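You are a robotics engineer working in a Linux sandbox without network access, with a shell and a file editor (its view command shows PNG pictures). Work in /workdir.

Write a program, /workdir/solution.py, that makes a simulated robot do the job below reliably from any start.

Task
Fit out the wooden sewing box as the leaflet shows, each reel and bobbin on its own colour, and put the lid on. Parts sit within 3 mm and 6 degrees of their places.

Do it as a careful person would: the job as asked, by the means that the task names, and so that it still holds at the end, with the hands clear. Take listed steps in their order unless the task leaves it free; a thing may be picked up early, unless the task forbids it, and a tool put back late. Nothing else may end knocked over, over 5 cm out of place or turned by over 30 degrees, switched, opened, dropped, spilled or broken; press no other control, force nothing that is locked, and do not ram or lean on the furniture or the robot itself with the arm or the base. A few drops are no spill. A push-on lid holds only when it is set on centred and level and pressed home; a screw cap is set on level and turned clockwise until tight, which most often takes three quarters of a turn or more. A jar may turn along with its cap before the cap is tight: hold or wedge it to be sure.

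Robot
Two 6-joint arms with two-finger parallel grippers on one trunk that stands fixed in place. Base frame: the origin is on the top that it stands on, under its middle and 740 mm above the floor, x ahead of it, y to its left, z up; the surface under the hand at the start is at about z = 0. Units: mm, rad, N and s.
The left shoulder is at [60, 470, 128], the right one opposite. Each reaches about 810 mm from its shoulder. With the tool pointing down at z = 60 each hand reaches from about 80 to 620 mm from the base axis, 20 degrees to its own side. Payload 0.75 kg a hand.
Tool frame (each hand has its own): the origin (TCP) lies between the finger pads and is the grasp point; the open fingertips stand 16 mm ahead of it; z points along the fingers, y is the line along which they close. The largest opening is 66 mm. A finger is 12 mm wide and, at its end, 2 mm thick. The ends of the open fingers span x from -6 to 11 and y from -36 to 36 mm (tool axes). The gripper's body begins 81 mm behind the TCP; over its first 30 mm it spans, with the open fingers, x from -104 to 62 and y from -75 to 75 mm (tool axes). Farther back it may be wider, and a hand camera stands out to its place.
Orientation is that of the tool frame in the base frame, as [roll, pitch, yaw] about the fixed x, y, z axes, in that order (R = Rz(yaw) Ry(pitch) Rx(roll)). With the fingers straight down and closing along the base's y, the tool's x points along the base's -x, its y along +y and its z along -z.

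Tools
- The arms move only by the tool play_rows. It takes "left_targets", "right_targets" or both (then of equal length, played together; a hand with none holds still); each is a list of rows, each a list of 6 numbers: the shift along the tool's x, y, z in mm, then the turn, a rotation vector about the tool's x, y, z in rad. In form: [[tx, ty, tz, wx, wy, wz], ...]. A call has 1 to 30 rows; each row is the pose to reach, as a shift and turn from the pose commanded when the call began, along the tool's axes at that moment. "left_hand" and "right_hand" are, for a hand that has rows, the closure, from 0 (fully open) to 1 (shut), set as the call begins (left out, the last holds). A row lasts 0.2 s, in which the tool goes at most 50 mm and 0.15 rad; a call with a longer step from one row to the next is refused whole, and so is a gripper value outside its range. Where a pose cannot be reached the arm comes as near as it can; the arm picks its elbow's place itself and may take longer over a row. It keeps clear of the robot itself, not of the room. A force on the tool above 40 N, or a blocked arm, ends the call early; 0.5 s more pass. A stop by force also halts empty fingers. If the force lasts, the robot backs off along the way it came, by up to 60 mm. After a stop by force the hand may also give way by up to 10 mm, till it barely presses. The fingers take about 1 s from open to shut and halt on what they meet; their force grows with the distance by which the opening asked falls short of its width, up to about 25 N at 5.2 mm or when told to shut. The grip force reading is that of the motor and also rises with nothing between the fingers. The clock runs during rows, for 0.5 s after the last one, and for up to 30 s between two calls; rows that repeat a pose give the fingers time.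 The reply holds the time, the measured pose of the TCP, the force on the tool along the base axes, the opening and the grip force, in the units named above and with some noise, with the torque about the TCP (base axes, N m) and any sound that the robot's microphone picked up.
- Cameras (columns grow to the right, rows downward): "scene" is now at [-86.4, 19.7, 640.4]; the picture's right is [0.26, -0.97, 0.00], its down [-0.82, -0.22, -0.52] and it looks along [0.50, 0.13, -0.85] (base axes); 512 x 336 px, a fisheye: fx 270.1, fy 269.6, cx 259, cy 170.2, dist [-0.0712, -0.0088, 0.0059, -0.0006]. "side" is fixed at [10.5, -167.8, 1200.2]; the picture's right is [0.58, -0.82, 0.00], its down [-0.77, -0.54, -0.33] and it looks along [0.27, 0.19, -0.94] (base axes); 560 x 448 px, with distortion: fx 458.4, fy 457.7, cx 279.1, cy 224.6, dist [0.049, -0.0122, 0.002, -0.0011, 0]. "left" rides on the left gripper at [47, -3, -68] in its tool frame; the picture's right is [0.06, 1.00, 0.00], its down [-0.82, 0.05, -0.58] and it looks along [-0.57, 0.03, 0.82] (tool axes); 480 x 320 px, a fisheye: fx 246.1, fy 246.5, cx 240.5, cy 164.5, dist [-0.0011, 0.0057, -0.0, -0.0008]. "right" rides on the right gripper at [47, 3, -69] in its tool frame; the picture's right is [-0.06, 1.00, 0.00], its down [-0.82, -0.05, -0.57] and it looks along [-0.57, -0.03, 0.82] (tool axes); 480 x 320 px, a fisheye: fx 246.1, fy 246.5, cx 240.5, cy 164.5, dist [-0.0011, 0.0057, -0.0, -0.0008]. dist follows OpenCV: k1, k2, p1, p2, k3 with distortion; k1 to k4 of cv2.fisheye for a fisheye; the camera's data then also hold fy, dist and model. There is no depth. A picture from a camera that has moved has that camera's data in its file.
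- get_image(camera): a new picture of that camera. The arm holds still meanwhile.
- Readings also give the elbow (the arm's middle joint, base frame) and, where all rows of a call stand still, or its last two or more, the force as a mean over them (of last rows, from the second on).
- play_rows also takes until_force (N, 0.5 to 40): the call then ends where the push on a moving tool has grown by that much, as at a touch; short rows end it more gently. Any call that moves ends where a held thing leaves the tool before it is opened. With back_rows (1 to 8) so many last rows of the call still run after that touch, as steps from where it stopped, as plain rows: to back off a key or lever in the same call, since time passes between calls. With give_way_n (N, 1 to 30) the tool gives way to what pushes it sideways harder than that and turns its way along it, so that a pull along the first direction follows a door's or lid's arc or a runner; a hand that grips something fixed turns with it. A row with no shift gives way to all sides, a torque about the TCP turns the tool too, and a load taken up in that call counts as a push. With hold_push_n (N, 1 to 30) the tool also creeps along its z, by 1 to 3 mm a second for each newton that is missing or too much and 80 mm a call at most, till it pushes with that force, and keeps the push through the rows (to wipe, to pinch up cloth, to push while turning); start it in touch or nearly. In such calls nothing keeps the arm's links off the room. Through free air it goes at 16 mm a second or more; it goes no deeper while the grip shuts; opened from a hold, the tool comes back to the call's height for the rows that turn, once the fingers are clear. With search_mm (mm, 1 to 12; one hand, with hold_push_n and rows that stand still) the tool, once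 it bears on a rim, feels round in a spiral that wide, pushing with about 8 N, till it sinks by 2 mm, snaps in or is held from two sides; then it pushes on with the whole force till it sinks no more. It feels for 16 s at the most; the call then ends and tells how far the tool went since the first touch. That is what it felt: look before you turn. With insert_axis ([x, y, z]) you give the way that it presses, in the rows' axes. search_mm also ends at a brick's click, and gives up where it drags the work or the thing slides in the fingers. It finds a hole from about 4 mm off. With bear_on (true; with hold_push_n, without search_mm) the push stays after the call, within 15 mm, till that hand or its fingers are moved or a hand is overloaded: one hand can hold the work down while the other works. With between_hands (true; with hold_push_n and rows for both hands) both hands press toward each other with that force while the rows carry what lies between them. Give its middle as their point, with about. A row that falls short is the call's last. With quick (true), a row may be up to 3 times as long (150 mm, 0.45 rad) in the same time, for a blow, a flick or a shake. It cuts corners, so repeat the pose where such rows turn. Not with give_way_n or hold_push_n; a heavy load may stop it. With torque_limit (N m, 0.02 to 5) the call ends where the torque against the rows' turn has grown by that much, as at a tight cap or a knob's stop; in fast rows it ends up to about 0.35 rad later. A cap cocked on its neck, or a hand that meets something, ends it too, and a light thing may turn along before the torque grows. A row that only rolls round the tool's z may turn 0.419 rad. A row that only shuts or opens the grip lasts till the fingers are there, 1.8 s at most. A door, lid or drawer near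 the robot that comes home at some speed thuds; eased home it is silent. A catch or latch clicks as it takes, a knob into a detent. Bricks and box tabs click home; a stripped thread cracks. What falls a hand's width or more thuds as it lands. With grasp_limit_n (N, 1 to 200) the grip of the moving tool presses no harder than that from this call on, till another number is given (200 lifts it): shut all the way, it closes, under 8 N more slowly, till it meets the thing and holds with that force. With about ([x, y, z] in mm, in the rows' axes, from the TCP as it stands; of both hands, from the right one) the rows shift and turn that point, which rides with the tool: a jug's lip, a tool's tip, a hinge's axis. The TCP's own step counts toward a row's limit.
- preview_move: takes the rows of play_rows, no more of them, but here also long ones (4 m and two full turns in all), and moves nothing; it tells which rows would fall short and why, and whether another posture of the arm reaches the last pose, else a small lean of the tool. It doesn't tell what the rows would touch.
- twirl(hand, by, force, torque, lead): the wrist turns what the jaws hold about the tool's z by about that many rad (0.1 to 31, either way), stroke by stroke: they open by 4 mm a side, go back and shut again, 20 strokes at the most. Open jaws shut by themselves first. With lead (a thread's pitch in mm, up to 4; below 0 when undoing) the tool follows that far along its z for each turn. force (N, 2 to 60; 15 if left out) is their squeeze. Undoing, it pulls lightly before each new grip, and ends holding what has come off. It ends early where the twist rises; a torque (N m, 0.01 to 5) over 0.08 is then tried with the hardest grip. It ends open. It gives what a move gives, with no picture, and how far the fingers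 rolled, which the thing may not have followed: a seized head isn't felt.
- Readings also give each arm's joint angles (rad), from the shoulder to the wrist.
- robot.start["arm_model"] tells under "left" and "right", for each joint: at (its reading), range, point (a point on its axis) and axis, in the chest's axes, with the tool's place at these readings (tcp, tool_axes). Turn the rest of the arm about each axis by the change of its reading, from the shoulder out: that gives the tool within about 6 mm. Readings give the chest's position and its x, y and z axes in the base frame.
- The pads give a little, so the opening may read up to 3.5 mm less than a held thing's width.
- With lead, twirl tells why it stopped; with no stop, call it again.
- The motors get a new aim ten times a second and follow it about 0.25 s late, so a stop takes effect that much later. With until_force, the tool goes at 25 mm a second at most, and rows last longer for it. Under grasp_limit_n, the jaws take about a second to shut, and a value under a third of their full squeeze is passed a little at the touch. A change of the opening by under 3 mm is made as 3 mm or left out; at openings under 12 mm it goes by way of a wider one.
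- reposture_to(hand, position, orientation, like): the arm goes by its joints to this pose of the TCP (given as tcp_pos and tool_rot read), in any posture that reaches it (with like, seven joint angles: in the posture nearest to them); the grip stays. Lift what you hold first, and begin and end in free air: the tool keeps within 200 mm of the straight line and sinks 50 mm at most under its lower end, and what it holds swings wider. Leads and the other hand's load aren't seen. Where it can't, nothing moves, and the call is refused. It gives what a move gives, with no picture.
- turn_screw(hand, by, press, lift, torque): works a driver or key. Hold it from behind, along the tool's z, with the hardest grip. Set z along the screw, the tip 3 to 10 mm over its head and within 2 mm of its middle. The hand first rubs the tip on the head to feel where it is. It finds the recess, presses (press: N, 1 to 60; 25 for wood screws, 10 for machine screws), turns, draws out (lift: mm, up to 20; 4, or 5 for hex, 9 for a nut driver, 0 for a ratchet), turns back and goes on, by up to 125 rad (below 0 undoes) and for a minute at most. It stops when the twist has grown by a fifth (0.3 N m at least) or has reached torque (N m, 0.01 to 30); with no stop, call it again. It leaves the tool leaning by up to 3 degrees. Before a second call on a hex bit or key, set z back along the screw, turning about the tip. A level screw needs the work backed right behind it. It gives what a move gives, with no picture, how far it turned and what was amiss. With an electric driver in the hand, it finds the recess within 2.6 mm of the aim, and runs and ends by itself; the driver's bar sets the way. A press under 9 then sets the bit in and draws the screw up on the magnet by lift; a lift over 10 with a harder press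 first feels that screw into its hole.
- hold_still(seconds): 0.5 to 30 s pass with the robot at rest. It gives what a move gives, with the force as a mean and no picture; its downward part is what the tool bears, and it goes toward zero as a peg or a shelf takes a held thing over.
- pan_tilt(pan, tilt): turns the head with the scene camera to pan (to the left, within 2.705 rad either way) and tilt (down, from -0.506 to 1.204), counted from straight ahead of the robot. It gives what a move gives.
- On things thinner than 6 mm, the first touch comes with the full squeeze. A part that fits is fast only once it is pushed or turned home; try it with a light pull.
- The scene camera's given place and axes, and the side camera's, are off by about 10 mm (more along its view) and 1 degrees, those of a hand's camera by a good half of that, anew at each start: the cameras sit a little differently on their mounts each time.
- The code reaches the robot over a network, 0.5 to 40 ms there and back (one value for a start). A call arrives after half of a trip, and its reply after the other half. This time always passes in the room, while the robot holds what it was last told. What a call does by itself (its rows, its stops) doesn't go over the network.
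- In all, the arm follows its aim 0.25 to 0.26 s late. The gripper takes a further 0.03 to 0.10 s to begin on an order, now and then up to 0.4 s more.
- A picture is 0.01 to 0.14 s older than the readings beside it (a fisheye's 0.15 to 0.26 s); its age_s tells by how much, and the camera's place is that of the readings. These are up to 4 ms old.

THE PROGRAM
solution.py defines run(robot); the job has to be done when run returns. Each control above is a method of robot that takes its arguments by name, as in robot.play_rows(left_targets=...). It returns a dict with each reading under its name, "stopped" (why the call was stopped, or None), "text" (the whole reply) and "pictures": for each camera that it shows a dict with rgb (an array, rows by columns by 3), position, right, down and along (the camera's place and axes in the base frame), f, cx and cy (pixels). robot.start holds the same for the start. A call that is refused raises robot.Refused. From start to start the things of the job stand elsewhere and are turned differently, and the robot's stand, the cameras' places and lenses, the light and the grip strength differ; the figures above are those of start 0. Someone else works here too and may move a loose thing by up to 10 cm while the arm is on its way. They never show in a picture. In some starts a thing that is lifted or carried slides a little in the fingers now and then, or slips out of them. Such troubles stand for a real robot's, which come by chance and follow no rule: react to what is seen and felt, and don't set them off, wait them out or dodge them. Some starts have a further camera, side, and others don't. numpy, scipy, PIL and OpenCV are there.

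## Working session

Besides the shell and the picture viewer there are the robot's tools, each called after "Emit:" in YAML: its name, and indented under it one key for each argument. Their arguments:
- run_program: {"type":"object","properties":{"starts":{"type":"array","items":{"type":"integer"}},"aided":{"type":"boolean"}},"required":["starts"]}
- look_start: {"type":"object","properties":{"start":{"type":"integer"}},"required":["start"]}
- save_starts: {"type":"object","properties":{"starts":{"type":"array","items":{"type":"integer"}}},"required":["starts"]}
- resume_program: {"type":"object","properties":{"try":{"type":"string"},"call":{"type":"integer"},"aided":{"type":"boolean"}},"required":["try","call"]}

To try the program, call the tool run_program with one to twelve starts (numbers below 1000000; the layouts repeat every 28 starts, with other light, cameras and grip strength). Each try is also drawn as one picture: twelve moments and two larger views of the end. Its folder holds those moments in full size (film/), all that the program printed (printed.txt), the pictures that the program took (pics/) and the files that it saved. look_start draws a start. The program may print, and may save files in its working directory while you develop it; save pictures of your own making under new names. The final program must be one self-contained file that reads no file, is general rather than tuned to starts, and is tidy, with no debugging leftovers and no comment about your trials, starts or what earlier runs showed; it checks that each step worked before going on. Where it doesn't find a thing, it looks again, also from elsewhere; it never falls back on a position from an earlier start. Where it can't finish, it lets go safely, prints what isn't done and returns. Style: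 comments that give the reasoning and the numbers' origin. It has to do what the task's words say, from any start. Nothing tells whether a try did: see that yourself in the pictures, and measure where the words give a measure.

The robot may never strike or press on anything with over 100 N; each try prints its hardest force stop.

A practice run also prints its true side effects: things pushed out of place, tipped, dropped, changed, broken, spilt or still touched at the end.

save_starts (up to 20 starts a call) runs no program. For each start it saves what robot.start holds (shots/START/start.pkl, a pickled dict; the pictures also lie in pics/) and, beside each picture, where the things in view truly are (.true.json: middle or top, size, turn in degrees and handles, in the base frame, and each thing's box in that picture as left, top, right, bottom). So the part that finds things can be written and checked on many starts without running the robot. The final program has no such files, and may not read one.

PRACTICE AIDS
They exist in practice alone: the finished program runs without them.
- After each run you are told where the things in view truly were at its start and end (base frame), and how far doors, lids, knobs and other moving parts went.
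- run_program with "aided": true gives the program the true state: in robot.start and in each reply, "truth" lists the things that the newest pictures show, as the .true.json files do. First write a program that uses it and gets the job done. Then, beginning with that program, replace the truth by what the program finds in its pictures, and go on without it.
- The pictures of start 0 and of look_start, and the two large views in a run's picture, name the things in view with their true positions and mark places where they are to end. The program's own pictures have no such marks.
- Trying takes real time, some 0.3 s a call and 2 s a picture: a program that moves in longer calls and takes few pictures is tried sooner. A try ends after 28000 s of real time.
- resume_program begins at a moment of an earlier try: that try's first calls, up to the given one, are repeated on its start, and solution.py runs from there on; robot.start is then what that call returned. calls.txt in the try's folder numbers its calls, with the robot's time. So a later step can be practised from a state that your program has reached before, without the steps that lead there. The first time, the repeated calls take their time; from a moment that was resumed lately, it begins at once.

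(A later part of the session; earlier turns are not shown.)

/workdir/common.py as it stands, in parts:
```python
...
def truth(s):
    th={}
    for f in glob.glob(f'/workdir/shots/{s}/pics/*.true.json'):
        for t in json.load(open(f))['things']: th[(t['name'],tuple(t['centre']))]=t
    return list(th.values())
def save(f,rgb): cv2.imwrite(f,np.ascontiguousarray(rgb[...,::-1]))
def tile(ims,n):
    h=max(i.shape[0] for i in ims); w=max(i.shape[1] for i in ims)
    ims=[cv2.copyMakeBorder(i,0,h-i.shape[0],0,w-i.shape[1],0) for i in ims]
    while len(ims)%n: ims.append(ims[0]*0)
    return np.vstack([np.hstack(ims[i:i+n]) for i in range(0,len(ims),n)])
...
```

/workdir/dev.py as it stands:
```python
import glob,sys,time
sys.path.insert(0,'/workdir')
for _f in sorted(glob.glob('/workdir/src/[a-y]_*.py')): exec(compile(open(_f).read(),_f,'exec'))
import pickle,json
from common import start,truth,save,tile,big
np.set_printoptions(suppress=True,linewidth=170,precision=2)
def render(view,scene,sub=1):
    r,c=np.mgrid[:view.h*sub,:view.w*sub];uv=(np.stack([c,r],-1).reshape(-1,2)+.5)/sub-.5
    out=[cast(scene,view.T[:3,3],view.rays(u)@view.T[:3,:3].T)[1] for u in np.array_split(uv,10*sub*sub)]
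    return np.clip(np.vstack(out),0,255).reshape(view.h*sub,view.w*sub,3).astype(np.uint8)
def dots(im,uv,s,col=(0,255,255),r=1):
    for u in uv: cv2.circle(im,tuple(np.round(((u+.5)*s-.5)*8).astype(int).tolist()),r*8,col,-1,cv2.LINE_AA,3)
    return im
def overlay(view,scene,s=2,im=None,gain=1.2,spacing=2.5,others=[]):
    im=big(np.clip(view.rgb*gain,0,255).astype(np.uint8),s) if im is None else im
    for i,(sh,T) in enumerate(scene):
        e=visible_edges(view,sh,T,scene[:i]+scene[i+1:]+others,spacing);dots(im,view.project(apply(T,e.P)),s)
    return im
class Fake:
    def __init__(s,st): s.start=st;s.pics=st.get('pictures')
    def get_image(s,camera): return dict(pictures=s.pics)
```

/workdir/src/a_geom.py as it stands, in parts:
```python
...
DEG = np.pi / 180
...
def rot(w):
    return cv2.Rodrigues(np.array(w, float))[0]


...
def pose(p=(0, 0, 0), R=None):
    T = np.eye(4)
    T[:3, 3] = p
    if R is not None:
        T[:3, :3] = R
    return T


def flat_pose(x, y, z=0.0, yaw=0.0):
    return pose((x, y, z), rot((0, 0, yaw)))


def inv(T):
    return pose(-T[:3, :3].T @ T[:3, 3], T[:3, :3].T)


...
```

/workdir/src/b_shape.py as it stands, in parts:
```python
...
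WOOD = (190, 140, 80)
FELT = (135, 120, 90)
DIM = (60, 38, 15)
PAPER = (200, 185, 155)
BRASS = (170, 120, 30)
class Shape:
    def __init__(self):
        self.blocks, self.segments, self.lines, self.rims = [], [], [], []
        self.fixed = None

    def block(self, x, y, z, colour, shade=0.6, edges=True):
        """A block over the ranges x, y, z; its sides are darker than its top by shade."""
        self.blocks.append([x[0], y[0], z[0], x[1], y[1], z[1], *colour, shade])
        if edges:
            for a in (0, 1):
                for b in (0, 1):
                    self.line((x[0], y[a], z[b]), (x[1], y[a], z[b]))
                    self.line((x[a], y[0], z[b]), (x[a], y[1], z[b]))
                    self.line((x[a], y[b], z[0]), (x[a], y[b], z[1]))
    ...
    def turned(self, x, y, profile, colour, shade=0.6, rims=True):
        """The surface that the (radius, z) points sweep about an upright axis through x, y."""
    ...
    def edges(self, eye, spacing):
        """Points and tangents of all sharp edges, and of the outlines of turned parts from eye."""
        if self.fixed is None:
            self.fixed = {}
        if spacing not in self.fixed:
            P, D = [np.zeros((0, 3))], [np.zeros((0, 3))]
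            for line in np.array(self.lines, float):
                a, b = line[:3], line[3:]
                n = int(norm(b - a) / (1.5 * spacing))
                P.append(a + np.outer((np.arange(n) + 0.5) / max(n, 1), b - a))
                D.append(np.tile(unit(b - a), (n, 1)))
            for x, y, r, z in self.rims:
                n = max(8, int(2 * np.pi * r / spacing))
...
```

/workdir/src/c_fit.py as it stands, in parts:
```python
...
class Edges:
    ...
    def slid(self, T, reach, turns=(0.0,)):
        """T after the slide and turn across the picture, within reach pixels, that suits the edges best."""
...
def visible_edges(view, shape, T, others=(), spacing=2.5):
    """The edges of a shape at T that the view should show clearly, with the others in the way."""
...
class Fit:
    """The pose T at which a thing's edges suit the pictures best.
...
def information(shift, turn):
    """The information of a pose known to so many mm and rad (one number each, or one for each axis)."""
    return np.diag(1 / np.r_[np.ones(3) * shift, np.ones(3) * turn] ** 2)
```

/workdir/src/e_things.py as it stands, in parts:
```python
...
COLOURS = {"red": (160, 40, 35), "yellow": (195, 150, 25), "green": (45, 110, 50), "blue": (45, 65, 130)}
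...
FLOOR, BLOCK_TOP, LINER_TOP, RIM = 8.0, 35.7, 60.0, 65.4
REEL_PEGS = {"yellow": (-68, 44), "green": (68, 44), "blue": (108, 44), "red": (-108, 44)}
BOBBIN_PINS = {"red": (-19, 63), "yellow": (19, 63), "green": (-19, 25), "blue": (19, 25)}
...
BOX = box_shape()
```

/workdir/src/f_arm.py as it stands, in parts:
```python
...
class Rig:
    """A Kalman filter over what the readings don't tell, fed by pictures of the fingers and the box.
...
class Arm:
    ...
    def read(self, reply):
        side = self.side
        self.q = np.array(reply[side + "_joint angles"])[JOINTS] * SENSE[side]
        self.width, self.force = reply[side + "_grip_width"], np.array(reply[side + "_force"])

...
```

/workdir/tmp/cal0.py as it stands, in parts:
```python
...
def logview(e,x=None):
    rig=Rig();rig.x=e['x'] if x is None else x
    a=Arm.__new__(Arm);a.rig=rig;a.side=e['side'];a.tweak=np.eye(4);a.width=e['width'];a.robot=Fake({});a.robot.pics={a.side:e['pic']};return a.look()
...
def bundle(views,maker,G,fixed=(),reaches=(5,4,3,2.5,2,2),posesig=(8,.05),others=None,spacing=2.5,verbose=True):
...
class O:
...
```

View /workdir/tmp/a.png

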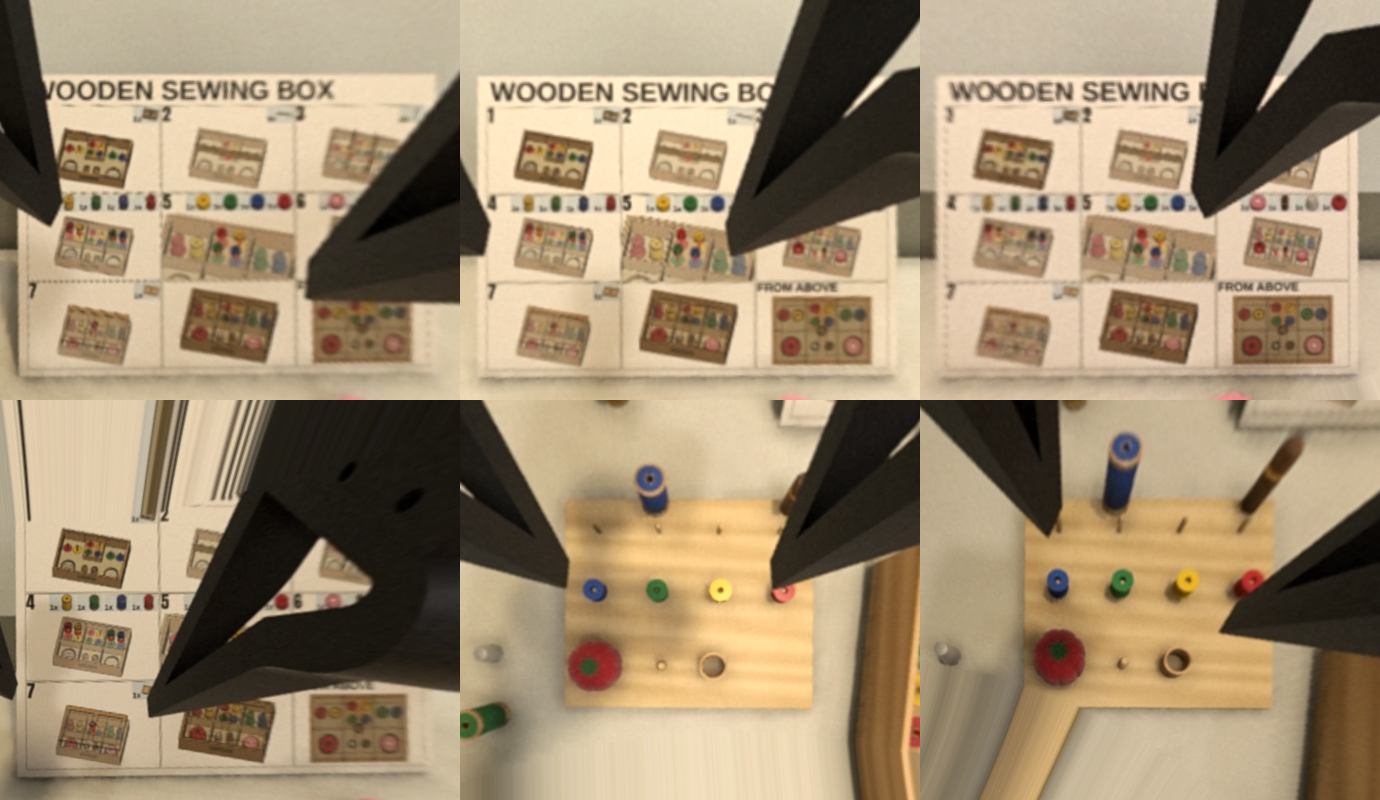

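```bash
cd /workdir; cat > tmp/q.py <<'E'
from dev import *
for t in truth(0): print({k:v for k,v in t.items() if k not in('box',)})
for s in range(28):
    T={}
    for t in truth(s): T.setdefault(t['name'],t)
    b=T['wooden sewing box'];l=T['long divider']
    print(s,b['centre'][:2],b['yaw'],l['centre'][:2],l['yaw'],' '.join(n[:1]+n.split()[-1][:1]+'%d,%d,%d'%tuple(t['centre'])+('/%d'%t['tilt'] if t.get('tilt',0)>3 else '') for n,t in sorted(T.items()) if not any(k in n for k in('box','divider','bobbin'))))
E
./py tmp/q.py
```

```text
{'name': 'wooden sewing box', 'centre': [238.0, 85.0, 34.0], 'size': [280.0, 192.0, 68.0], 'yaw': -5.0, 'tilt': 0, 'foot_top_z': [0.0, 68.0]}
{'name': 'long divider', 'centre': [296.0, -140.0, 30.0], 'size': [268.0, 4.0, 44.0], 'yaw': -13.0, 'tilt': 0, 'foot_top_z': [8.0, 52.0]}
{'name': 'short divider', 'centre': [303.0, -109.0, 30.0], 'size': [180.0, 4.0, 44.0], 'yaw': -13.0, 'tilt': 0, 'foot_top_z': [8.0, 52.0]}
{'name': 'short divider', 'centre': [310.0, -78.0, 30.0], 'size': [180.0, 4.0, 44.0], 'yaw': -13.0, 'tilt': 0, 'foot_top_z': [8.0, 52.0]}
{'name': 'red cotton reel', 'centre': [151.0, 360.0, 22.0], 'size': [28.0, 28.0, 44.0], 'yaw': -7.0, 'tilt': 0, 'foot_top_z': [0.0, 44.0]}
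{'name': 'red plastic bobbin', 'centre': [354.0, 265.0, 21.0], 'size': [21.0, 21.0, 12.0], 'yaw': -90.0, 'tilt': 0, 'foot_top_z': [15.0, 27.0]}
{'name': 'blue cotton reel', 'centre': [444.0, 389.0, 30.0], 'size': [28.0, 28.0, 44.0], 'yaw': 32.0, 'tilt': 0, 'foot_top_z': [8.0, 52.0]}
{'name': 'blue plastic bobbin', 'centre': [354.0, 445.0, 21.0], 'size': [21.0, 21.0, 12.0], 'yaw': -90.0, 'tilt': 0, 'foot_top_z': [15.0, 27.0]}
{'name': 'green cotton reel', 'centre': [229.0, 552.0, 22.0], 'size': [28.0, 28.0, 44.0], 'yaw': -65.0, 'tilt': 0, 'foot_top_z': [0.0, 44.0]}
{'name': 'green plastic bobbin', 'centre': [354.0, 385.0, 21.0], 'size': [21.0, 21.0, 12.0], 'yaw': -90.0, 'tilt': 0, 'foot_top_z': [15.0, 27.0]}
{'name': 'yellow cotton reel', 'centre': [560.0, 431.0, 22.0], 'size': [28.0, 28.0, 44.0], 'yaw': 176.0, 'tilt': 0, 'foot_top_z': [0.0, 44.0]}
{'name': 'yellow plastic bobbin', 'centre': [354.0, 325.0, 21.0], 'size': [21.0, 21.0, 12.0], 'yaw': -90.0, 'tilt': 0, 'foot_top_z': [15.0, 27.0]}
{'name': 'pincushion', 'centre': [282.0, 443.0, 26.0], 'size': [49.0, 49.0, 35.0], 'yaw': -90.0, 'tilt': 0, 'foot_top_z': [8.0, 43.0]}
{'name': 'round tape measure', 'centre': [471.0, -34.0, 11.0], 'size': [49.0, 49.0, 21.0], 'yaw': 32.0, 'tilt': 0, 'foot_top_z': [0.0, 21.0]}
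{'name': 'silver thimble', 'centre': [292.0, 556.0, 11.0], 'size': [20.0, 20.0, 22.0], 'yaw': -156.0, 'tilt': 0, 'foot_top_z': [0.0, 22.0]}
{'name': 'needle case', 'centre': [440.0, 257.0, 33.0], 'size': [18.0, 18.0, 50.0], 'yaw': 51.0, 'tilt': 0, 'foot_top_z': [8.0, 58.0]}
0 [238.0, 85.0] -5.0 [296.0, -140.0] -13.0 br444,389,30 gr229,552,22 nc440,257,33 pp282,443,26 rr151,360,22 rm471,-34,11 st292,556,11 yr560,431,22
1 [326.0, 56.0] -92.0 [348.0, -200.0] -16.0 br476,44,22 gr218,501,22 nc192,212,25 pp222,400,22/15 rr514,368,22 rm107,178,11 st392,332,19 yr555,301,22
2 [269.0, 54.0] -147.0 [395.0, -231.0] -4.0 br145,268,22 gr219,284,22 nc515,422,25 pp251,488,23/25 rr465,266,22 rm401,568,11 st293,573,11 yr508,371,22
3 [286.0, -12.0] -87.0 [327.0, -264.0] -8.0 br109,115,22 gr604,291,22 nc181,374,25 pp57,198,18 rr209,469,22 rm272,184,19 st382,153,9/95 yr490,356,22
4 [278.0, 44.0] -95.0 [274.0, -207.0] -5.0 br371,232,30 gr195,427,30 nc250,296,33 pp500,316,18 rr115,329,22 rm507,483,11 st483,410,11 yr291,579,22
5 [272.0, 1.0] -92.0 [358.0, -277.0] -4.0 br166,380,14/90 gr68,127,22 nc216,330,33 pp524,360,18 rr257,378,30 rm357,462,11 st448,294,11 yr420,100,22
6 [262.0, -10.0] -91.0 [320.0, -301.0] 6.0 br488,296,22 gr240,167,25/20 nc201,421,33 pp348,531,18 rr163,310,30 rm198,526,11 st528,402,11 yr415,309,22
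7 [192.0, -8.0] -84.0 [416.0, -251.0] -4.0 br329,441,22 gr144,327,22 nc212,299,9/90 pp527,354,18 rr145,175,22 rm286,212,19 st456,62,11 yr436,14,22
8 [229.0, 61.0] 170.0 [330.0, -205.0] -12.0 br577,361,22 gr518,453,22 nc453,106,25 pp273,479,26 rr429,-24,22 rm258,255,19 st167,274,11 yr445,446,30
9 [241.0, 6.0] 32.0 [230.0, -263.0] -12.0 br128,265,22 gr289,544,22 nc339,525,25 pp224,408,26 rr444,360,22 rm198,219,19 st390,319,19 yr478,260,22
10 [320.0, -33.0] -172.0 [332.0, -251.0] -6.0 br116,103,22 gr346,148,14/90 nc208,338,9/90 pp118,219,18 rr430,492,22 rm236,411,18/22 st252,262,19 yr456,131,22
11 [206.0, 35.0] 93.0 [364.0, -207.0] 0.0 br230,550,22 gr387,113,22 nc144,319,25 pp571,372,18 rr433,276,30 rm430,-30,11 st486,208,11 yr414,521,14/90
12 [378.0, 55.0] -80.0 [252.0, -209.0] 2.0 br477,286,22 gr312,388,30 nc203,486,25 pp518,360,18 rr136,296,22 rm135,171,11 st229,25,11 yr568,481,22
13 [218.0, 20.0] -5.0 [364.0, -207.0] 0.0 br159,299,22 gr158,361,22 nc249,319,33 pp479,532,18 rr534,417,22 rm233,249,17/18 st536,299,11 yr582,350,22
14 [262.0, 41.0] -82.0 [364.0, -207.0] 0.0 br462,363,14/90 gr346,556,22 nc177,223,25 pp268,520,21/13 rr557,317,22 rm216,282,18/20 st230,394,19 yr427,162,22
15 [339.0, 39.0] -88.0 [277.0, -205.0] 2.0 br191,343,14/90 gr457,510,22 nc505,304,25 pp177,554,18 rr462,285,14/90 rm229,241,19 st491,210,11 yr475,66,22
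16 [305.0, 16.0] 0.0 [312.0, -205.0] 21.0 br570,365,22 gr342,511,22 nc414,455,9/90 pp260,426,26 rr493,210,22 rm381,160,15/11 st433,263,19 yr198,182,22
17 [228.0, 48.0] 26.0 [351.0, -204.0] 5.0 br484,208,22 gr167,378,22 nc243,317,33 pp532,294,18 rr442,432,30 rm418,561,11 st584,439,11 yr241,584,22
18 [279.0, -9.0] -90.0 [309.0, -281.0] -15.0 br393,221,30 gr246,402,30 nc548,218,25 pp64,219,18 rr100,29,22 rm407,335,16/17 st94,115,11 yr396,505,22
19 [325.0, 44.0] -83.0 [376.0, -211.0] -5.0 br363,551,22 gr122,161,22 nc276,205,9/90 pp513,443,18 rr152,314,22 rm239,568,11 st470,158,11 yr480,315,14/90
20 [233.0, 3.0] 96.0 [311.0, -250.0] 6.0 br321,484,22 gr260,349,30 nc343,332,33 pp535,334,18 rr199,335,30 rm116,240,11 st446,393,11 yr219,494,22
21 [246.0, 42.0] -167.0 [324.0, -207.0] 2.0 br119,204,22 gr553,462,22 nc292,392,33 pp231,461,23/25 rr467,344,22 rm165,346,11 st341,204,9/95 yr491,210,22
22 [320.0, -35.0] -12.0 [360.0, -257.0] 1.0 br141,309,22 gr187,174,22 nc548,314,25 pp230,488,18 rr455,152,14/90 rm298,231,19 st342,151,11 yr546,409,22
23 [217.0, 45.0] -91.0 [330.0, -217.0] 17.0 br292,208,14/90 gr406,355,30 nc343,166,25 pp117,296,18 rr436,169,22 rm343,550,11 st214,439,11 yr313,397,30
24 [224.0, 55.0] 91.0 [304.0, -201.0] 5.0 br474,271,22 gr443,519,14/90 nc317,387,33 pp220,436,21/14 rr388,114,22 rm187,290,11 st436,185,11 yr494,389,22
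25 [269.0, 24.0] 172.0 [300.0, -200.0] -8.0 br90,257,22 gr603,388,22 nc271,174,25 pp364,192,18 rr199,214,22 rm400,541,11 st214,536,11 yr457,6,22
26 [314.0, 13.0] -95.0 [337.0, -269.0] 4.0 br187,470,14/90 gr441,199,14/90 nc270,259,33 pp11,280,18 rr392,374,30 rm567,249,11 st390,464,11 yr488,237,22
27 [282.0, 6.0] 87.0 [357.0, -254.0] 5.0 br179,187,22 gr437,98,22 nc123,294,25 pp169,358,18 rr469,224,22 rm307,499,11 st401,506,11 yr493,386,22
```

```bash
cd /workdir; cat > tmp/b1.py <<'E'
exec(open('tmp/cal0.py').read())
L=pickle.load(open('runs/013_start0/log.pkl','rb'))['log']
print([(i,e['tag']) for i,e in enumerate(L)])
E=[e for e in L if e['tag'].startswith('box') and 'T' in e]
ims=[]
for e in E[-4:]:
    v=logview(e);v.T=e['T'];r=Rig();r.x=e['x']
    print(v.T[:3,3])
    ims.append(v.rgb[::-1,::-1])
save('tmp/a.png',big(np.clip(tile(ims,2)*1.3,0,255).astype(np.uint8),1.5))
E
./py tmp/b1.py
```

```text
[(0, 'finger'), (1, 'finger'), (2, 'box'), (3, 'box'), (4, 'box'), (5, 'box'), (6, 'box'), (7, 'box'), (8, 'box'), (9, 'box'), (10, 'box'), (11, 'box'), (12, 'box'), (13, 'box'), (14, 'blue cotton reel'), (15, 'blue cotton reel'), (16, 'blue cotton reel'), (17, 'blue cotton reel'), (18, 'yellow plastic bobbin'), (19, 'yellow plastic bobbin'), (20, 'yellow plastic bobbin'), (21, 'yellow plastic bobbin'), (22, 'pincushion'), (23, 'pincushion'), (24, 'pincushion'), (25, 'pincushion'), (26, 'silver thimble'), (27, 'silver thimble'), (28, 'silver thimble'), (29, 'silver thimble'), (30, 'needle case'), (31, 'needle case'), (32, 'needle case'), (33, 'needle case'), (34, 'red cotton reel')]
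[176.44 162.99 175.96]
[300.6   88.36 182.3 ]
[167.75 285.01 174.37]
[280.34 182.12 180.63]
```

View /workdir/tmp/a.png

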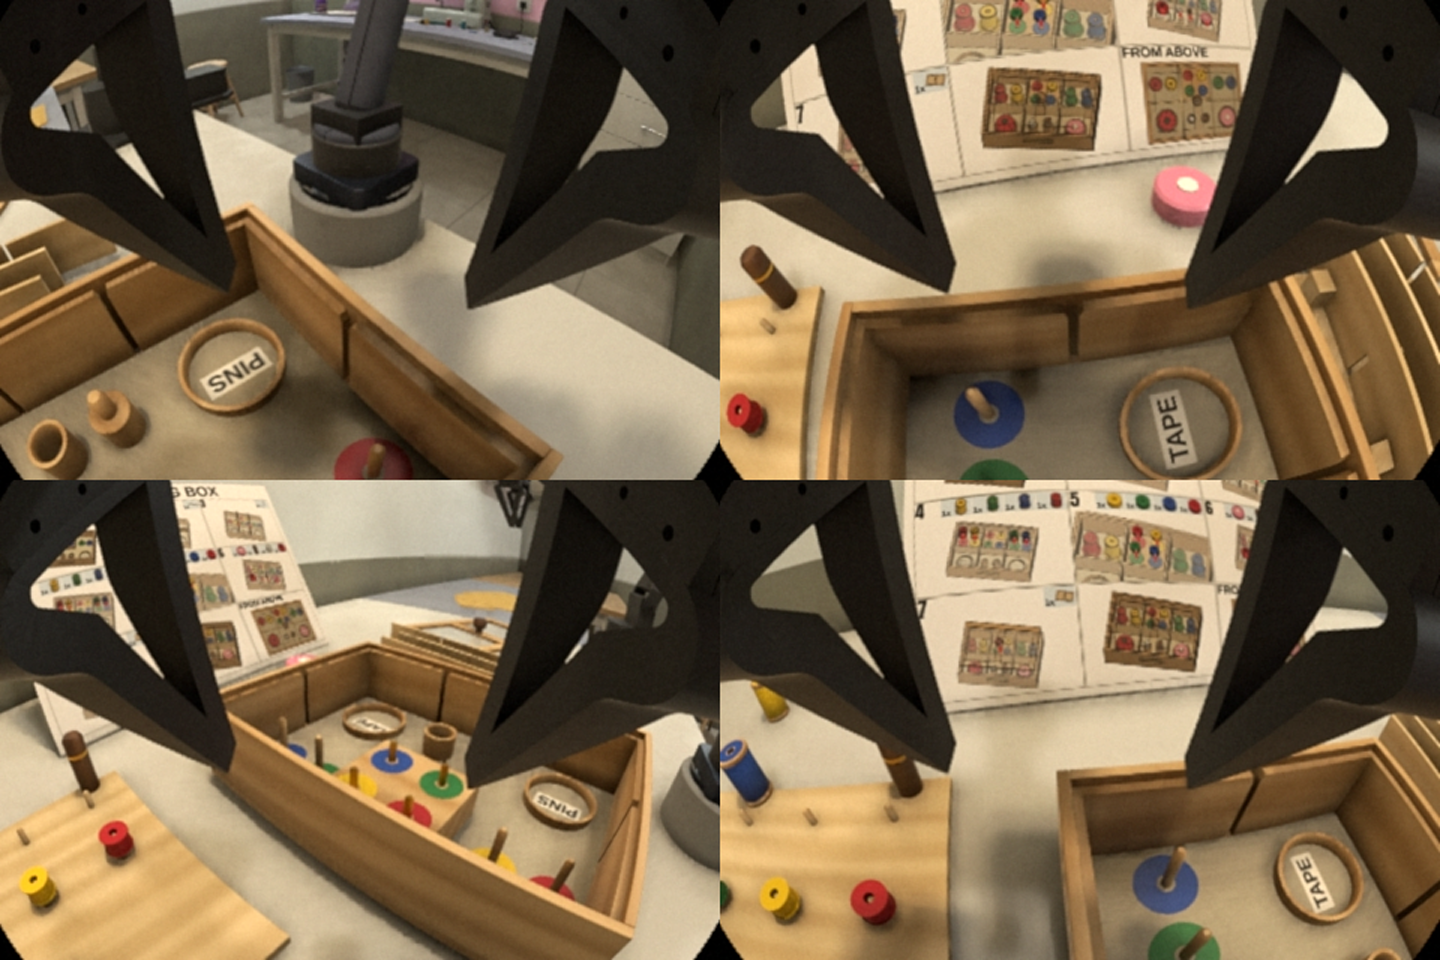

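```bash
cd /workdir; cat > tmp/b2.py <<'E'
exec(open('tmp/cal0.py').read())
def box(g):
    g=O(g);s=Shape();slot=g.slot;F=g.F
    s.block((-135,135),(-91,91),(0,F),FELT,edges=False)
    for k in (-1,1):
        s.block((-g.X,g.X),sorted((k*g.y1,k*g.Y)),(g.z0,g.RIM),WOOD,.5)
        s.block(sorted((k*g.x1,k*g.X)),(-g.y1,g.y1),(g.z0,g.RIM),WOOD,.5)
        for x in ((-g.x1,-44-slot),(-44+slot,44-slot),(44+slot,g.x1)): s.block(x,sorted((k*g.y2,k*g.y1)),(F,g.LT),WOOD,.5)
        for y in ((-g.y2,-slot),(slot,g.y2)): s.block(sorted((k*g.x2,k*g.x1)),y,(F,g.LT),WOOD,.5)
        for x in (-44,44): s.block((x-slot,x+slot),sorted((k*(g.y2+.1),k*g.y1)),(F,g.LT-3),DIM,.5,False)
        s.block(sorted((k*(g.x2+.1),k*g.x1)),(-slot,slot),(F,g.LT-3),DIM,.5,False)
    s.block((-g.bx,g.bx),(44-g.by,44+g.by),(F,g.BT),WOOD,.45)
    for colour,(x,y) in REEL_PEGS.items():
        x=np.sign(x)*(g.p1 if abs(x)<80 else g.p2);y=g.py
        s.turned(x,y,[(g.d1,F+.2),(g.d0,F+.2)],COLOURS[colour]);s.turned(x,y,[(g.pr,F),(g.pr,g.pt-1.5),(g.pr-1.2,g.pt),(0,g.pt)],WOOD)
    for colour,(x,y) in BOBBIN_PINS.items():
        x=np.sign(x)*g.nx;y=g.ny+np.sign(y-44)*g.nd
        s.turned(x,y,[(g.e1,g.BT+.2),(g.e0,g.BT+.2)],COLOURS[colour]);s.turned(x,y,[(g.nr,g.BT),(g.nr,g.nt-1),(g.nr-1,g.nt),(0,g.nt)],BRASS)
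    for place,inner,outer,top in (((g.tx,-44),g.ti,g.to,g.tt),((-g.tx,-44),g.ci,g.co,g.ct),((g.sx,-44),g.si,g.so,g.st)):
        s.turned(*place,[(outer,F),(outer,top),(inner,top),(inner,F)],WOOD,.45)
    return s.turned(-g.sx,-44,[(g.hr,F),(g.hr,g.hz),(g.hp,g.hz),(g.hp,g.ht),(0,g.ht)],WOOD,.5)
G=dict(slot=2.15,F=8,X=140,Y=96,z0=0,RIM=68,x1=135,y1=91,x2=130,y2=86,LT=60,bx=38,by=38,BT=36,p1=68,p2=108,py=44,d1=17,d0=5.3,pr=2.9,pt=40,nx=19,ny=44,nd=19,e1=13.7,e0=4.2,nr=2.4,nt=48,tx=88,ti=25.4,to=29.1,tt=16.5,ci=25.4,co=29.1,ct=16.5,sx=20,si=10.3,so=13.4,st=28,hr=12,hz=27.5,hp=5,ht=45)
V=[]
for f in ('013_start0','014_start0'):
  for e in pickle.load(open('runs/%s/log.pkl'%f,'rb'))['log']:
    if e['tag']=='box':
        v=logview(e);r=Rig();r.x=e['x'];v.T=inv(r.box())@(e['T'] if 'T' in e else v.T);
        fit=Fit(lambda T:[visible_edges(v,BOX,T)],np.eye(4),information(10,.05),(10,6,3,2),visible_edges(v,BOX,np.eye(4),(),5).slid(np.eye(4),20))
        if fit.share>.75 and v.T[2,3]<290: v.T=inv(fit.T)@v.T;V.append(v)
print(len(V))
G=bundle(V,box,G,('F','p2'),(3,2.5,2,2),(3,.02),None,2.5)
ims=[overlay(v,[(box(G),np.eye(4))],2)[::-1,::-1][200:] for v in V[8:12]]
save('tmp/a.png',cv2.resize(tile(ims,2),None,fx=.8,fy=.8,interpolation=cv2.INTER_AREA))
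E
time ./py tmp/b2.py
```

```text
22
{'slot': 2.12, 'F': 8.0, 'X': 140.0, 'Y': 95.94, 'z0': 0.43, 'RIM': 65.36, 'x1': 134.76, 'y1': 90.63, 'x2': 129.99, 'y2': 85.97, 'LT': 59.72, 'bx': 37.85, 'by': 37.83, 'BT': 35.57, 'p1': 68.03, 'p2': 108.0, 'py': 44.05, 'd1': 17.19, 'd0': 5.31, 'pr': 2.79, 'pt': 41.44, 'nx': 19.03, 'ny': 44.08, 'nd': 19.01, 'e1': 13.73, 'e0': 4.33, 'nr': 2.31, 'nt': 49.48, 'tx': 88.05, 'ti': 25.34, 'to': 29.11, 'tt': 16.12, 'ci': 25.33, 'co': 29.11, 'ct': 16.11, 'sx': 20.07, 'si': 10.25, 'so': 13.45, 'st': 27.96, 'hr': 11.81, 'hz': 27.31, 'hp': 5.02, 'ht': 44.46} median 0.15 0.97
real	0m11.200s
user	0m10.141s
sys	0m0.658s
```

View /workdir/tmp/a.png

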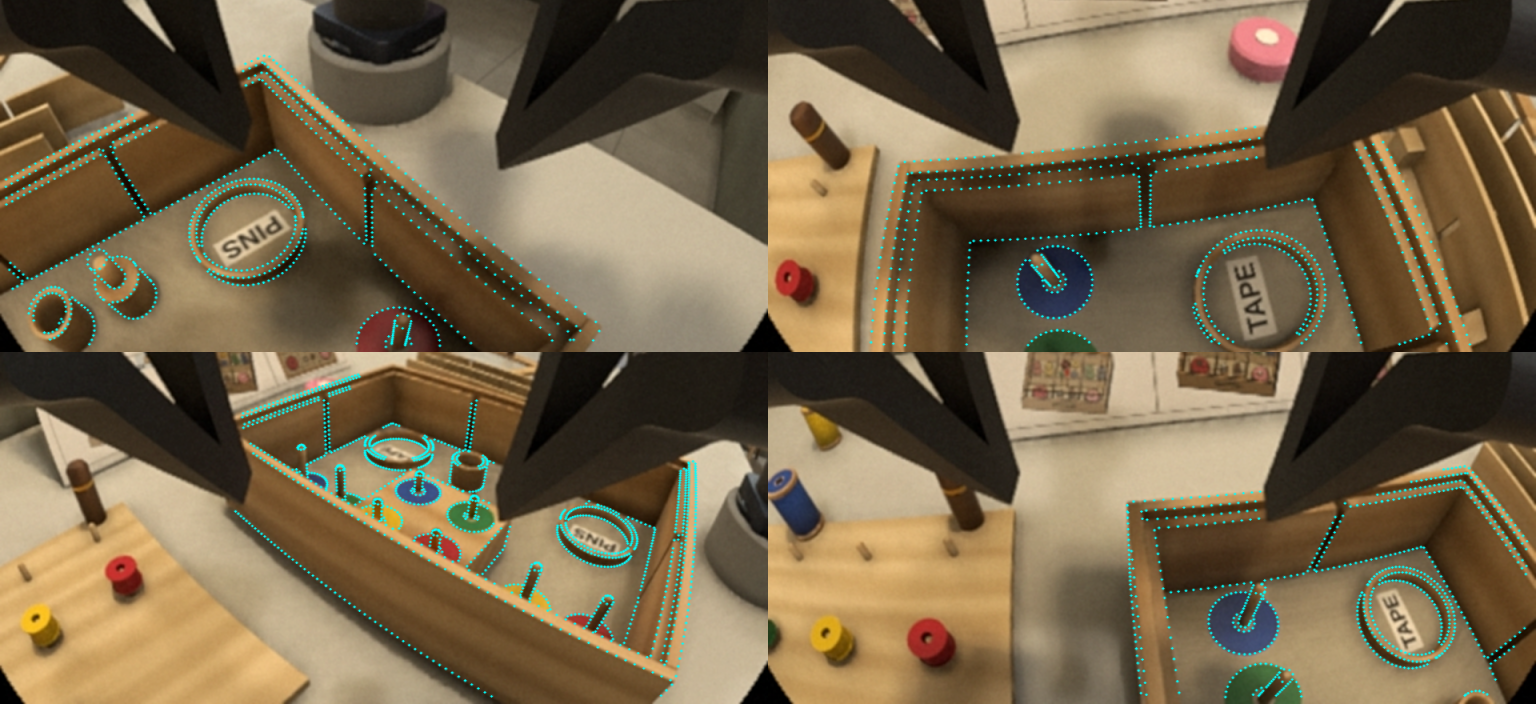

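```bash
cd /workdir; python - <<'E'
import re
s=open('src/b_shape.py').read()
s=s.replace('''        self.blocks, self.segments, self.lines, self.rims = [], [], [], []
        self.fixed = None
''','''        self.blocks, self.segments, self.lines, self.rims = [], [], [], []
        self.solids, self.fixed = [], {}

    def solid(self, x, y, z, radius=0.0):
        """Room that the hands must keep out of: a block, grown sideways by radius."""
        self.solids.append([*np.mean([x, y, z], 1), *np.ptp([x, y, z], axis=1) / 2, radius])
        return self

    def post(self, x, y, z, radius):
        return self.solid((x, x), (y, y), z, radius)
''')
s=s.replace('''        if self.fixed is None:
            self.fixed = {}
''','')
open('src/b_shape.py','w').write(s)
E
cat > src/e_things.py <<'E'
# ----------------------------------------------------------------------------------------------
# The kit. Sizes in mm, as measured in hand-camera pictures; z = 0 is each thing's underside.
# ----------------------------------------------------------------------------------------------
COLOURS = {"yellow": (195, 150, 25), "green": (45, 110, 50), "blue": (45, 65, 130), "red": (160, 40, 35)}
# Places in the box, as the leaflet shows them: x along it, y toward the side with the reels.
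FLOOR, BLOCK_TOP, LINER_TOP, RIM = 8.0, 35.7, 59.8, 65.4
REEL_PEGS = {"yellow": (-68, 44), "green": (68, 44), "blue": (108, 44), "red": (-108, 44)}
BOBBIN_PINS = {"yellow": (19, 63), "green": (-19, 25), "blue": (19, 25), "red": (-19, 63)}
TAPE_RING, CUSHION_RING, NEEDLE_SOCKET, THIMBLE_POST = (88, -44), (-88, -44), (20, -44), (-20, -44)


def box_shape():
    s, slot = Shape(), 2.15
    s.block((-135, 135), (-91, 91), (0, FLOOR), FELT, edges=False).solid((-135, 135), (-91, 91), (0, FLOOR))
    for k in (-1, 1):
        s.block((-140, 140), sorted((k * 90.7, k * 96)), (0, RIM), WOOD, 0.5)
        s.block(sorted((k * 134.7, k * 140)), (-90.7, 90.7), (0, RIM), WOOD, 0.5)
        for x in ((-134.7, -44 - slot), (-44 + slot, 44 - slot), (44 + slot, 134.7)):
            s.block(x, sorted((k * 86, k * 90.7)), (FLOOR, LINER_TOP), WOOD, 0.5)
        for y in ((-86, -slot), (slot, 86)):
            s.block(sorted((k * 130, k * 134.7)), y, (FLOOR, LINER_TOP), WOOD, 0.5)
        # The slots for the dividers lie in shadow.
        for x in (-44, 44):
            s.block((x - slot, x + slot), sorted((k * 86.1, k * 90.7)), (FLOOR, 57), DIM, 0.5, False)
        s.block(sorted((k * 130.1, k * 134.7)), (-slot, slot), (FLOOR, 57), DIM, 0.5, False)
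        for x, y, top in ((130, 86, 60), (135, 91, 68)):
            s.solid((-140, 140), (k * y, k * 96), (0, top)).solid((k * x, k * 140), (-96, 96), (0, top))
    s.block((-38, 38), (6, 82), (FLOOR, BLOCK_TOP), WOOD, 0.45).solid((-38, 38), (6, 82), (0, BLOCK_TOP))
    for colour, (x, y) in REEL_PEGS.items():
        s.turned(x, y, [(17.1, FLOOR + 0.2), (5.3, FLOOR + 0.2)], COLOURS[colour])
        s.turned(x, y, [(2.8, FLOOR), (2.8, 40), (1.6, 41.5), (0, 41.5)], WOOD).post(x, y, (0, 42), 3)
    for colour, (x, y) in BOBBIN_PINS.items():
        s.turned(x, y, [(13.7, BLOCK_TOP + 0.2), (4.3, BLOCK_TOP + 0.2)], COLOURS[colour])
        s.turned(x, y, [(2.3, BLOCK_TOP), (2.3, 48.5), (1.3, 49.5), (0, 49.5)], BRASS).post(x, y, (0, 50), 3)
    for place, inner, outer, top in ((TAPE_RING, 25.35, 29.1, 16.1), (CUSHION_RING, 25.35, 29.1, 16.1),
                                     (NEEDLE_SOCKET, 10.25, 13.45, 28)):
        s.turned(*place, [(outer, FLOOR), (outer, top), (inner, top), (inner, FLOOR)], WOOD, 0.45)
        s.post(*place, (0, top), outer)
    s.turned(*THIMBLE_POST, [(11.9, FLOOR), (11.9, 27.4), (5, 27.4), (5, 44.5), (0, 44.5)], WOOD, 0.5)
    return s.post(*THIMBLE_POST, (0, 28), 12).post(*THIMBLE_POST, (0, 45), 5)


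def rack_shape():
    s, colour = Shape(), (185, 150, 100)
    s.block((-75, 75), (-48, 48), (0, 8), colour, 0.55).solid((-75, 75), (-48, 48), (0, 8))
    for x in (-55, 55):
        for y in ((-48, -34.4), (-29.6, -2.4), (2.4, 29.6), (34.4, 48)):
            s.block((x - 8, x + 8), y, (8, 26), colour, 0.55)
        s.solid((x - 8, x + 8), (-48, 48), (0, 26))
    return s


def board_shape():
    """The board that the bobbins come on, with its row of pins, row of pegs, post and ring."""
    s, colour = Shape(), (205, 160, 95)
    s.block((-104, 104), (-123, 123), (0, 8), colour, 0.55).solid((-104, 104), (-123, 123), (0, 8))
    for y in (-90, -30, 30, 90):
        s.post(8, y, (0, 26), 3).post(76, y, (0, 26), 3)
    s.turned(-62, -23, [(13.5, 8), (13.5, 20), (10.5, 20), (10.5, 8)], colour, 0.45)
    return s.post(-62, -23, (0, 22), 14).post(-61, 28, (0, 24), 6)


def leaflet_shape():
    """The card, drawn lying flat, with its pictures; LEAFLET_LEAN stands it up, facing along -x."""
    s, dark, pale = Shape(), (115, 85, 50), (165, 135, 105)
    s.block((-208, 208), (4, 305), (-2, 0), PAPER).solid((-208, 208), (0, 305), (-40, 0))
    for u, v, colour in (((-168, -96), (197, 247), dark), ((-33, 37), (197, 247), pale), ((99, 169), (197, 247), pale),
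                         ((-168, -96), (109, 159), pale), ((-64, 69), (102, 163), pale), ((99, 169), (109, 159), pale),
                         ((-168, -98), (21, 72), pale), ((-42, 48), (25, 87), dark), ((86, 186), (16, 84), dark),
                         ((-196, 107), (279, 297), (140, 128, 112))):
        s.block(u, v, (0, 0.01), colour)
    return s


class Part(Shape):
    """A shape that gets picked up and fitted.

    width: between the pads. holds: places (x, z) on it for the pads, the best first.
    entry: how far above its seat it first meets the box. play: how far off it may be there.
    drop: how far above its seat it may be let go."""

    def __init__(self, width, height, holds, entry, play, drop, half_length=0.0):
        super().__init__()
        self.width, self.height, self.holds, self.half_length = width, height, holds, half_length
        self.entry, self.play, self.drop = entry, play, drop
        self.round, self.flips, self.lies = not half_length, False, False
        if self.round:
            self.post(0, 0, (0, height), width / 2)

    def outline(self, profile, colour, shade=0.6, rims=True):
        return self.turned(0, 0, profile, colour, shade, rims)


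def reel_shape(colour):
    s = Part(28, 44, [(0, 35), (0, 27)], entry=34, play=0.6, drop=4)
    s.flips = s.lies = True
    for z, k in ((0, 1), (44, -1)):
        s.outline([(3.25, z), (4.4, z)], WOOD).outline([(4.4, z), (11.3, z)], colour)
        s.outline([(11.3, z), (13.9, z + k * 0.5), (13.9, z + k * 3.05), (12.95, z + k * 3.05)], WOOD, 0.7)
    return s.outline([(3.25, 0), (3.25, 44)], DIM).outline([(12.95, 3.05), (12.95, 40.95)], colour, 0.5)


def bobbin_shape(colour):
    s = Part(20.4, 12, [(0, 10)], entry=14, play=0.6, drop=3)
    s.flips = s.lies = True
    s.outline([(2.9, 12), (10.15, 12), (10.15, 11), (9.65, 11), (9.65, 1), (10.15, 1), (10.15, 0), (2.9, 0)], colour, 0.55)
    return s.outline([(2.9, 0), (2.9, 12)], DIM)


def tape_shape():
    s = Part(48.5, 21, [(0, 15)], entry=8.5, play=0.8, drop=4)
    s.outline([(0, 0), (22, 0), (24.25, 1.7), (24.25, 17.1), (20.8, 20.5), (7.7, 20.5)], (200, 85, 105), 0.7)
    return s.outline([(7.7, 20.5), (7.7, 21), (0, 21)], (200, 190, 170))


def needle_case_shape():
    s, brown = Part(17.5, 50.5, [(0, 40), (0, 31)], entry=20, play=1.0, drop=3), (85, 50, 28)
    s.lies = True
    s.outline([(0, 0), (7.3, 0), (8.6, 1.5), (8.6, 31), (8.75, 31)], brown, 0.7).outline([(8.75, 31), (8.75, 34)], BRASS, 0.8)
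    return s.outline([(8.75, 34), (8.75, 45.8), (7.3, 49), (0, 50.5)], brown, 0.7)


def thimble_shape():
    s = Part(18, 22, [(0, 14)], entry=17, play=1.2, drop=2)
    s.lies = True
    return s.outline([(8.3, 0), (9.6, 0), (9.5, 2), (6.5, 20.8), (0, 22)], (150, 138, 130), 0.7).outline([(8.3, 0), (5.5, 20)], (90, 82, 76))


def pincushion_shape():
    s = Part(48.6, 34.5, [(0, 17)], entry=8.5, play=1.0, drop=4)
    s.outline([(0, 0), (12, 0), (17, 3), (23, 8), (24.3, 14), (23.6, 21), (22, 27), (16.5, 32), (7.1, 34.5)],
              (140, 30, 30), 0.7, False)
    return s.outline([(7.1, 34.5), (0, 34.5)], (45, 90, 45))


def divider_shape(half_length, notches, notched_above):
    holds = [(x, 36.5) for x in (0, -20, 20, -35, 35, -55, 55) if not notched_above or abs(abs(x) - 44) > 15]
    s, colour = Part(4, 44, holds, entry=52, play=0.4, drop=3, half_length=half_length), (185, 150, 100)
    whole, cut = ((0, 22), (22, 44)) if notched_above else ((22, 44), (0, 22))
    s.block((-half_length, half_length), (-2, 2), whole, colour, 0.55)
    ends = [-half_length, *[x + k * 2.3 for x in notches for k in (-1, 1)], half_length]
    for x in zip(ends[::2], ends[1::2]):
        s.block(x, (-2, 2), cut, colour, 0.55)
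    return s.solid((-half_length, half_length), (-2, 2), (0, 44))


def lid_shape():
    s, colour = Part(28, 35.5, [(0, 24)], entry=8, play=0.8, drop=1, half_length=133), (200, 150, 90)
    for k in (-1, 1):
        s.block((-133, 133), sorted((k * 69, k * 89)), (0, 7), colour, 0.5)
        s.block(sorted((k * 113, k * 133)), (-69, 69), (0, 7), colour, 0.5)
    s.block((-11, 11), (-69, 69), (0, 7), colour, 0.5).solid((-133, 133), (-89, 89), (0, 7)).post(0, 0, (0, 36), 14)
    return s.outline([(7, 7), (7, 13), (11.4, 17), (14, 25), (12.3, 32), (10.9, 34), (0, 35.5)], (75, 45, 28), 0.7, False)


BOX, RACK, BOARD, LEAFLET, LID = box_shape(), rack_shape(), board_shape(), leaflet_shape(), lid_shape()
LONG_DIVIDER, SHORT_DIVIDER = divider_shape(134, (-44, 44), True), divider_shape(90, (0,), False)
LEAFLET_LEAN = pose(R=rot((0, 0, -np.pi / 2)) @ rot((60 * DEG, 0, 0)))


class Thing:
    """A shape in the room at the pose T (None while unknown), perhaps with a seat in the box."""

    def __init__(self, name, shape, seat=None):
        self.name, self.shape, self.seat = name, shape, seat
        self.T, self.seated = None, False


def kit():
    """The things to fit, in the leaflet's order."""
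    things = [Thing("long divider", LONG_DIVIDER, flat_pose(0, 0, FLOOR))]
    things += [Thing("short divider", SHORT_DIVIDER, flat_pose(x, 0, FLOOR, np.pi / 2)) for x in (-44, 44)]
    things += [Thing(c + " reel", reel_shape(COLOURS[c]), flat_pose(*p, FLOOR)) for c, p in REEL_PEGS.items()]
    things += [Thing(c + " bobbin", bobbin_shape(COLOURS[c]), flat_pose(*p, BLOCK_TOP)) for c, p in BOBBIN_PINS.items()]
    return things + [Thing("tape measure", tape_shape(), flat_pose(*TAPE_RING, FLOOR)),
                     Thing("needle case", needle_case_shape(), flat_pose(*NEEDLE_SOCKET, FLOOR)),
                     Thing("thimble", thimble_shape(), flat_pose(*THIMBLE_POST, 27.4)),
                     Thing("pincushion", pincushion_shape(), flat_pose(*CUSHION_RING, FLOOR)),
                     Thing("lid", LID, flat_pose(0, 0, LINER_TOP))]


E
ls runs/ tmp | head -80; cat exp2.py; tail -30 runs/015*/printed.txt
```

```text
runs/:
002_start1
004_start0
005_start0
006_start0
006_start13
007_start0
007_start28
007_start56
007_start84
008_start0
008_start13
009_start0
009_start22
009_start3
010_start22
011_start22
012_start0
013_start0
014_start0
015_start0

tmp:
G.pkl
Ts.pkl
a.png
b.png
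b1.py
b2.py
ba0.py
ba1.py
ba2.py
balib.py
boxm.py
c.png
cal0.py
cams0.pkl
f1.py
k1.py
k2.py
k3.py
k4.py
k5.py
kin.py
m0.png
m12.png
m16.png
m20.png
m24.png
m4.png
m8.png
o.py
p.py
p1.py
p2.py
p3.py
p4.py
p5.py
p6.py
plot.py
q.py
t.py
up.py
v.py
import pickle
np.set_printoptions(suppress=True,linewidth=170,precision=1)
def run(robot):
    rig=Rig();L=Arm(robot,rig,'left');L.sync();OUT=[]
    L.swing(pose((330,130,140),pointing(-.8)),rest=2)
    def rec(tag): OUT.append((tag,L.aim.copy(),L.q.copy(),L.force.copy()))
    def still(n,tag):
        for i in range(n): L.play([L.aim]);rec(tag)
    still(15,'still')
    for i in range(8): L.read(robot.hold_still(seconds=.7));rec('hold')
    for j in(4,3,0,5,2,1):
        for sg,n in((1,25),(-1,35)):
            for i in range(n): a=L.aim.copy();a[j]+=sg*(.001 if j!=1 else .002);L.play([a]);rec(f'ramp{j}')
    still(15,'still')
    pickle.dump(OUT,open('log.pkl','wb'))
```

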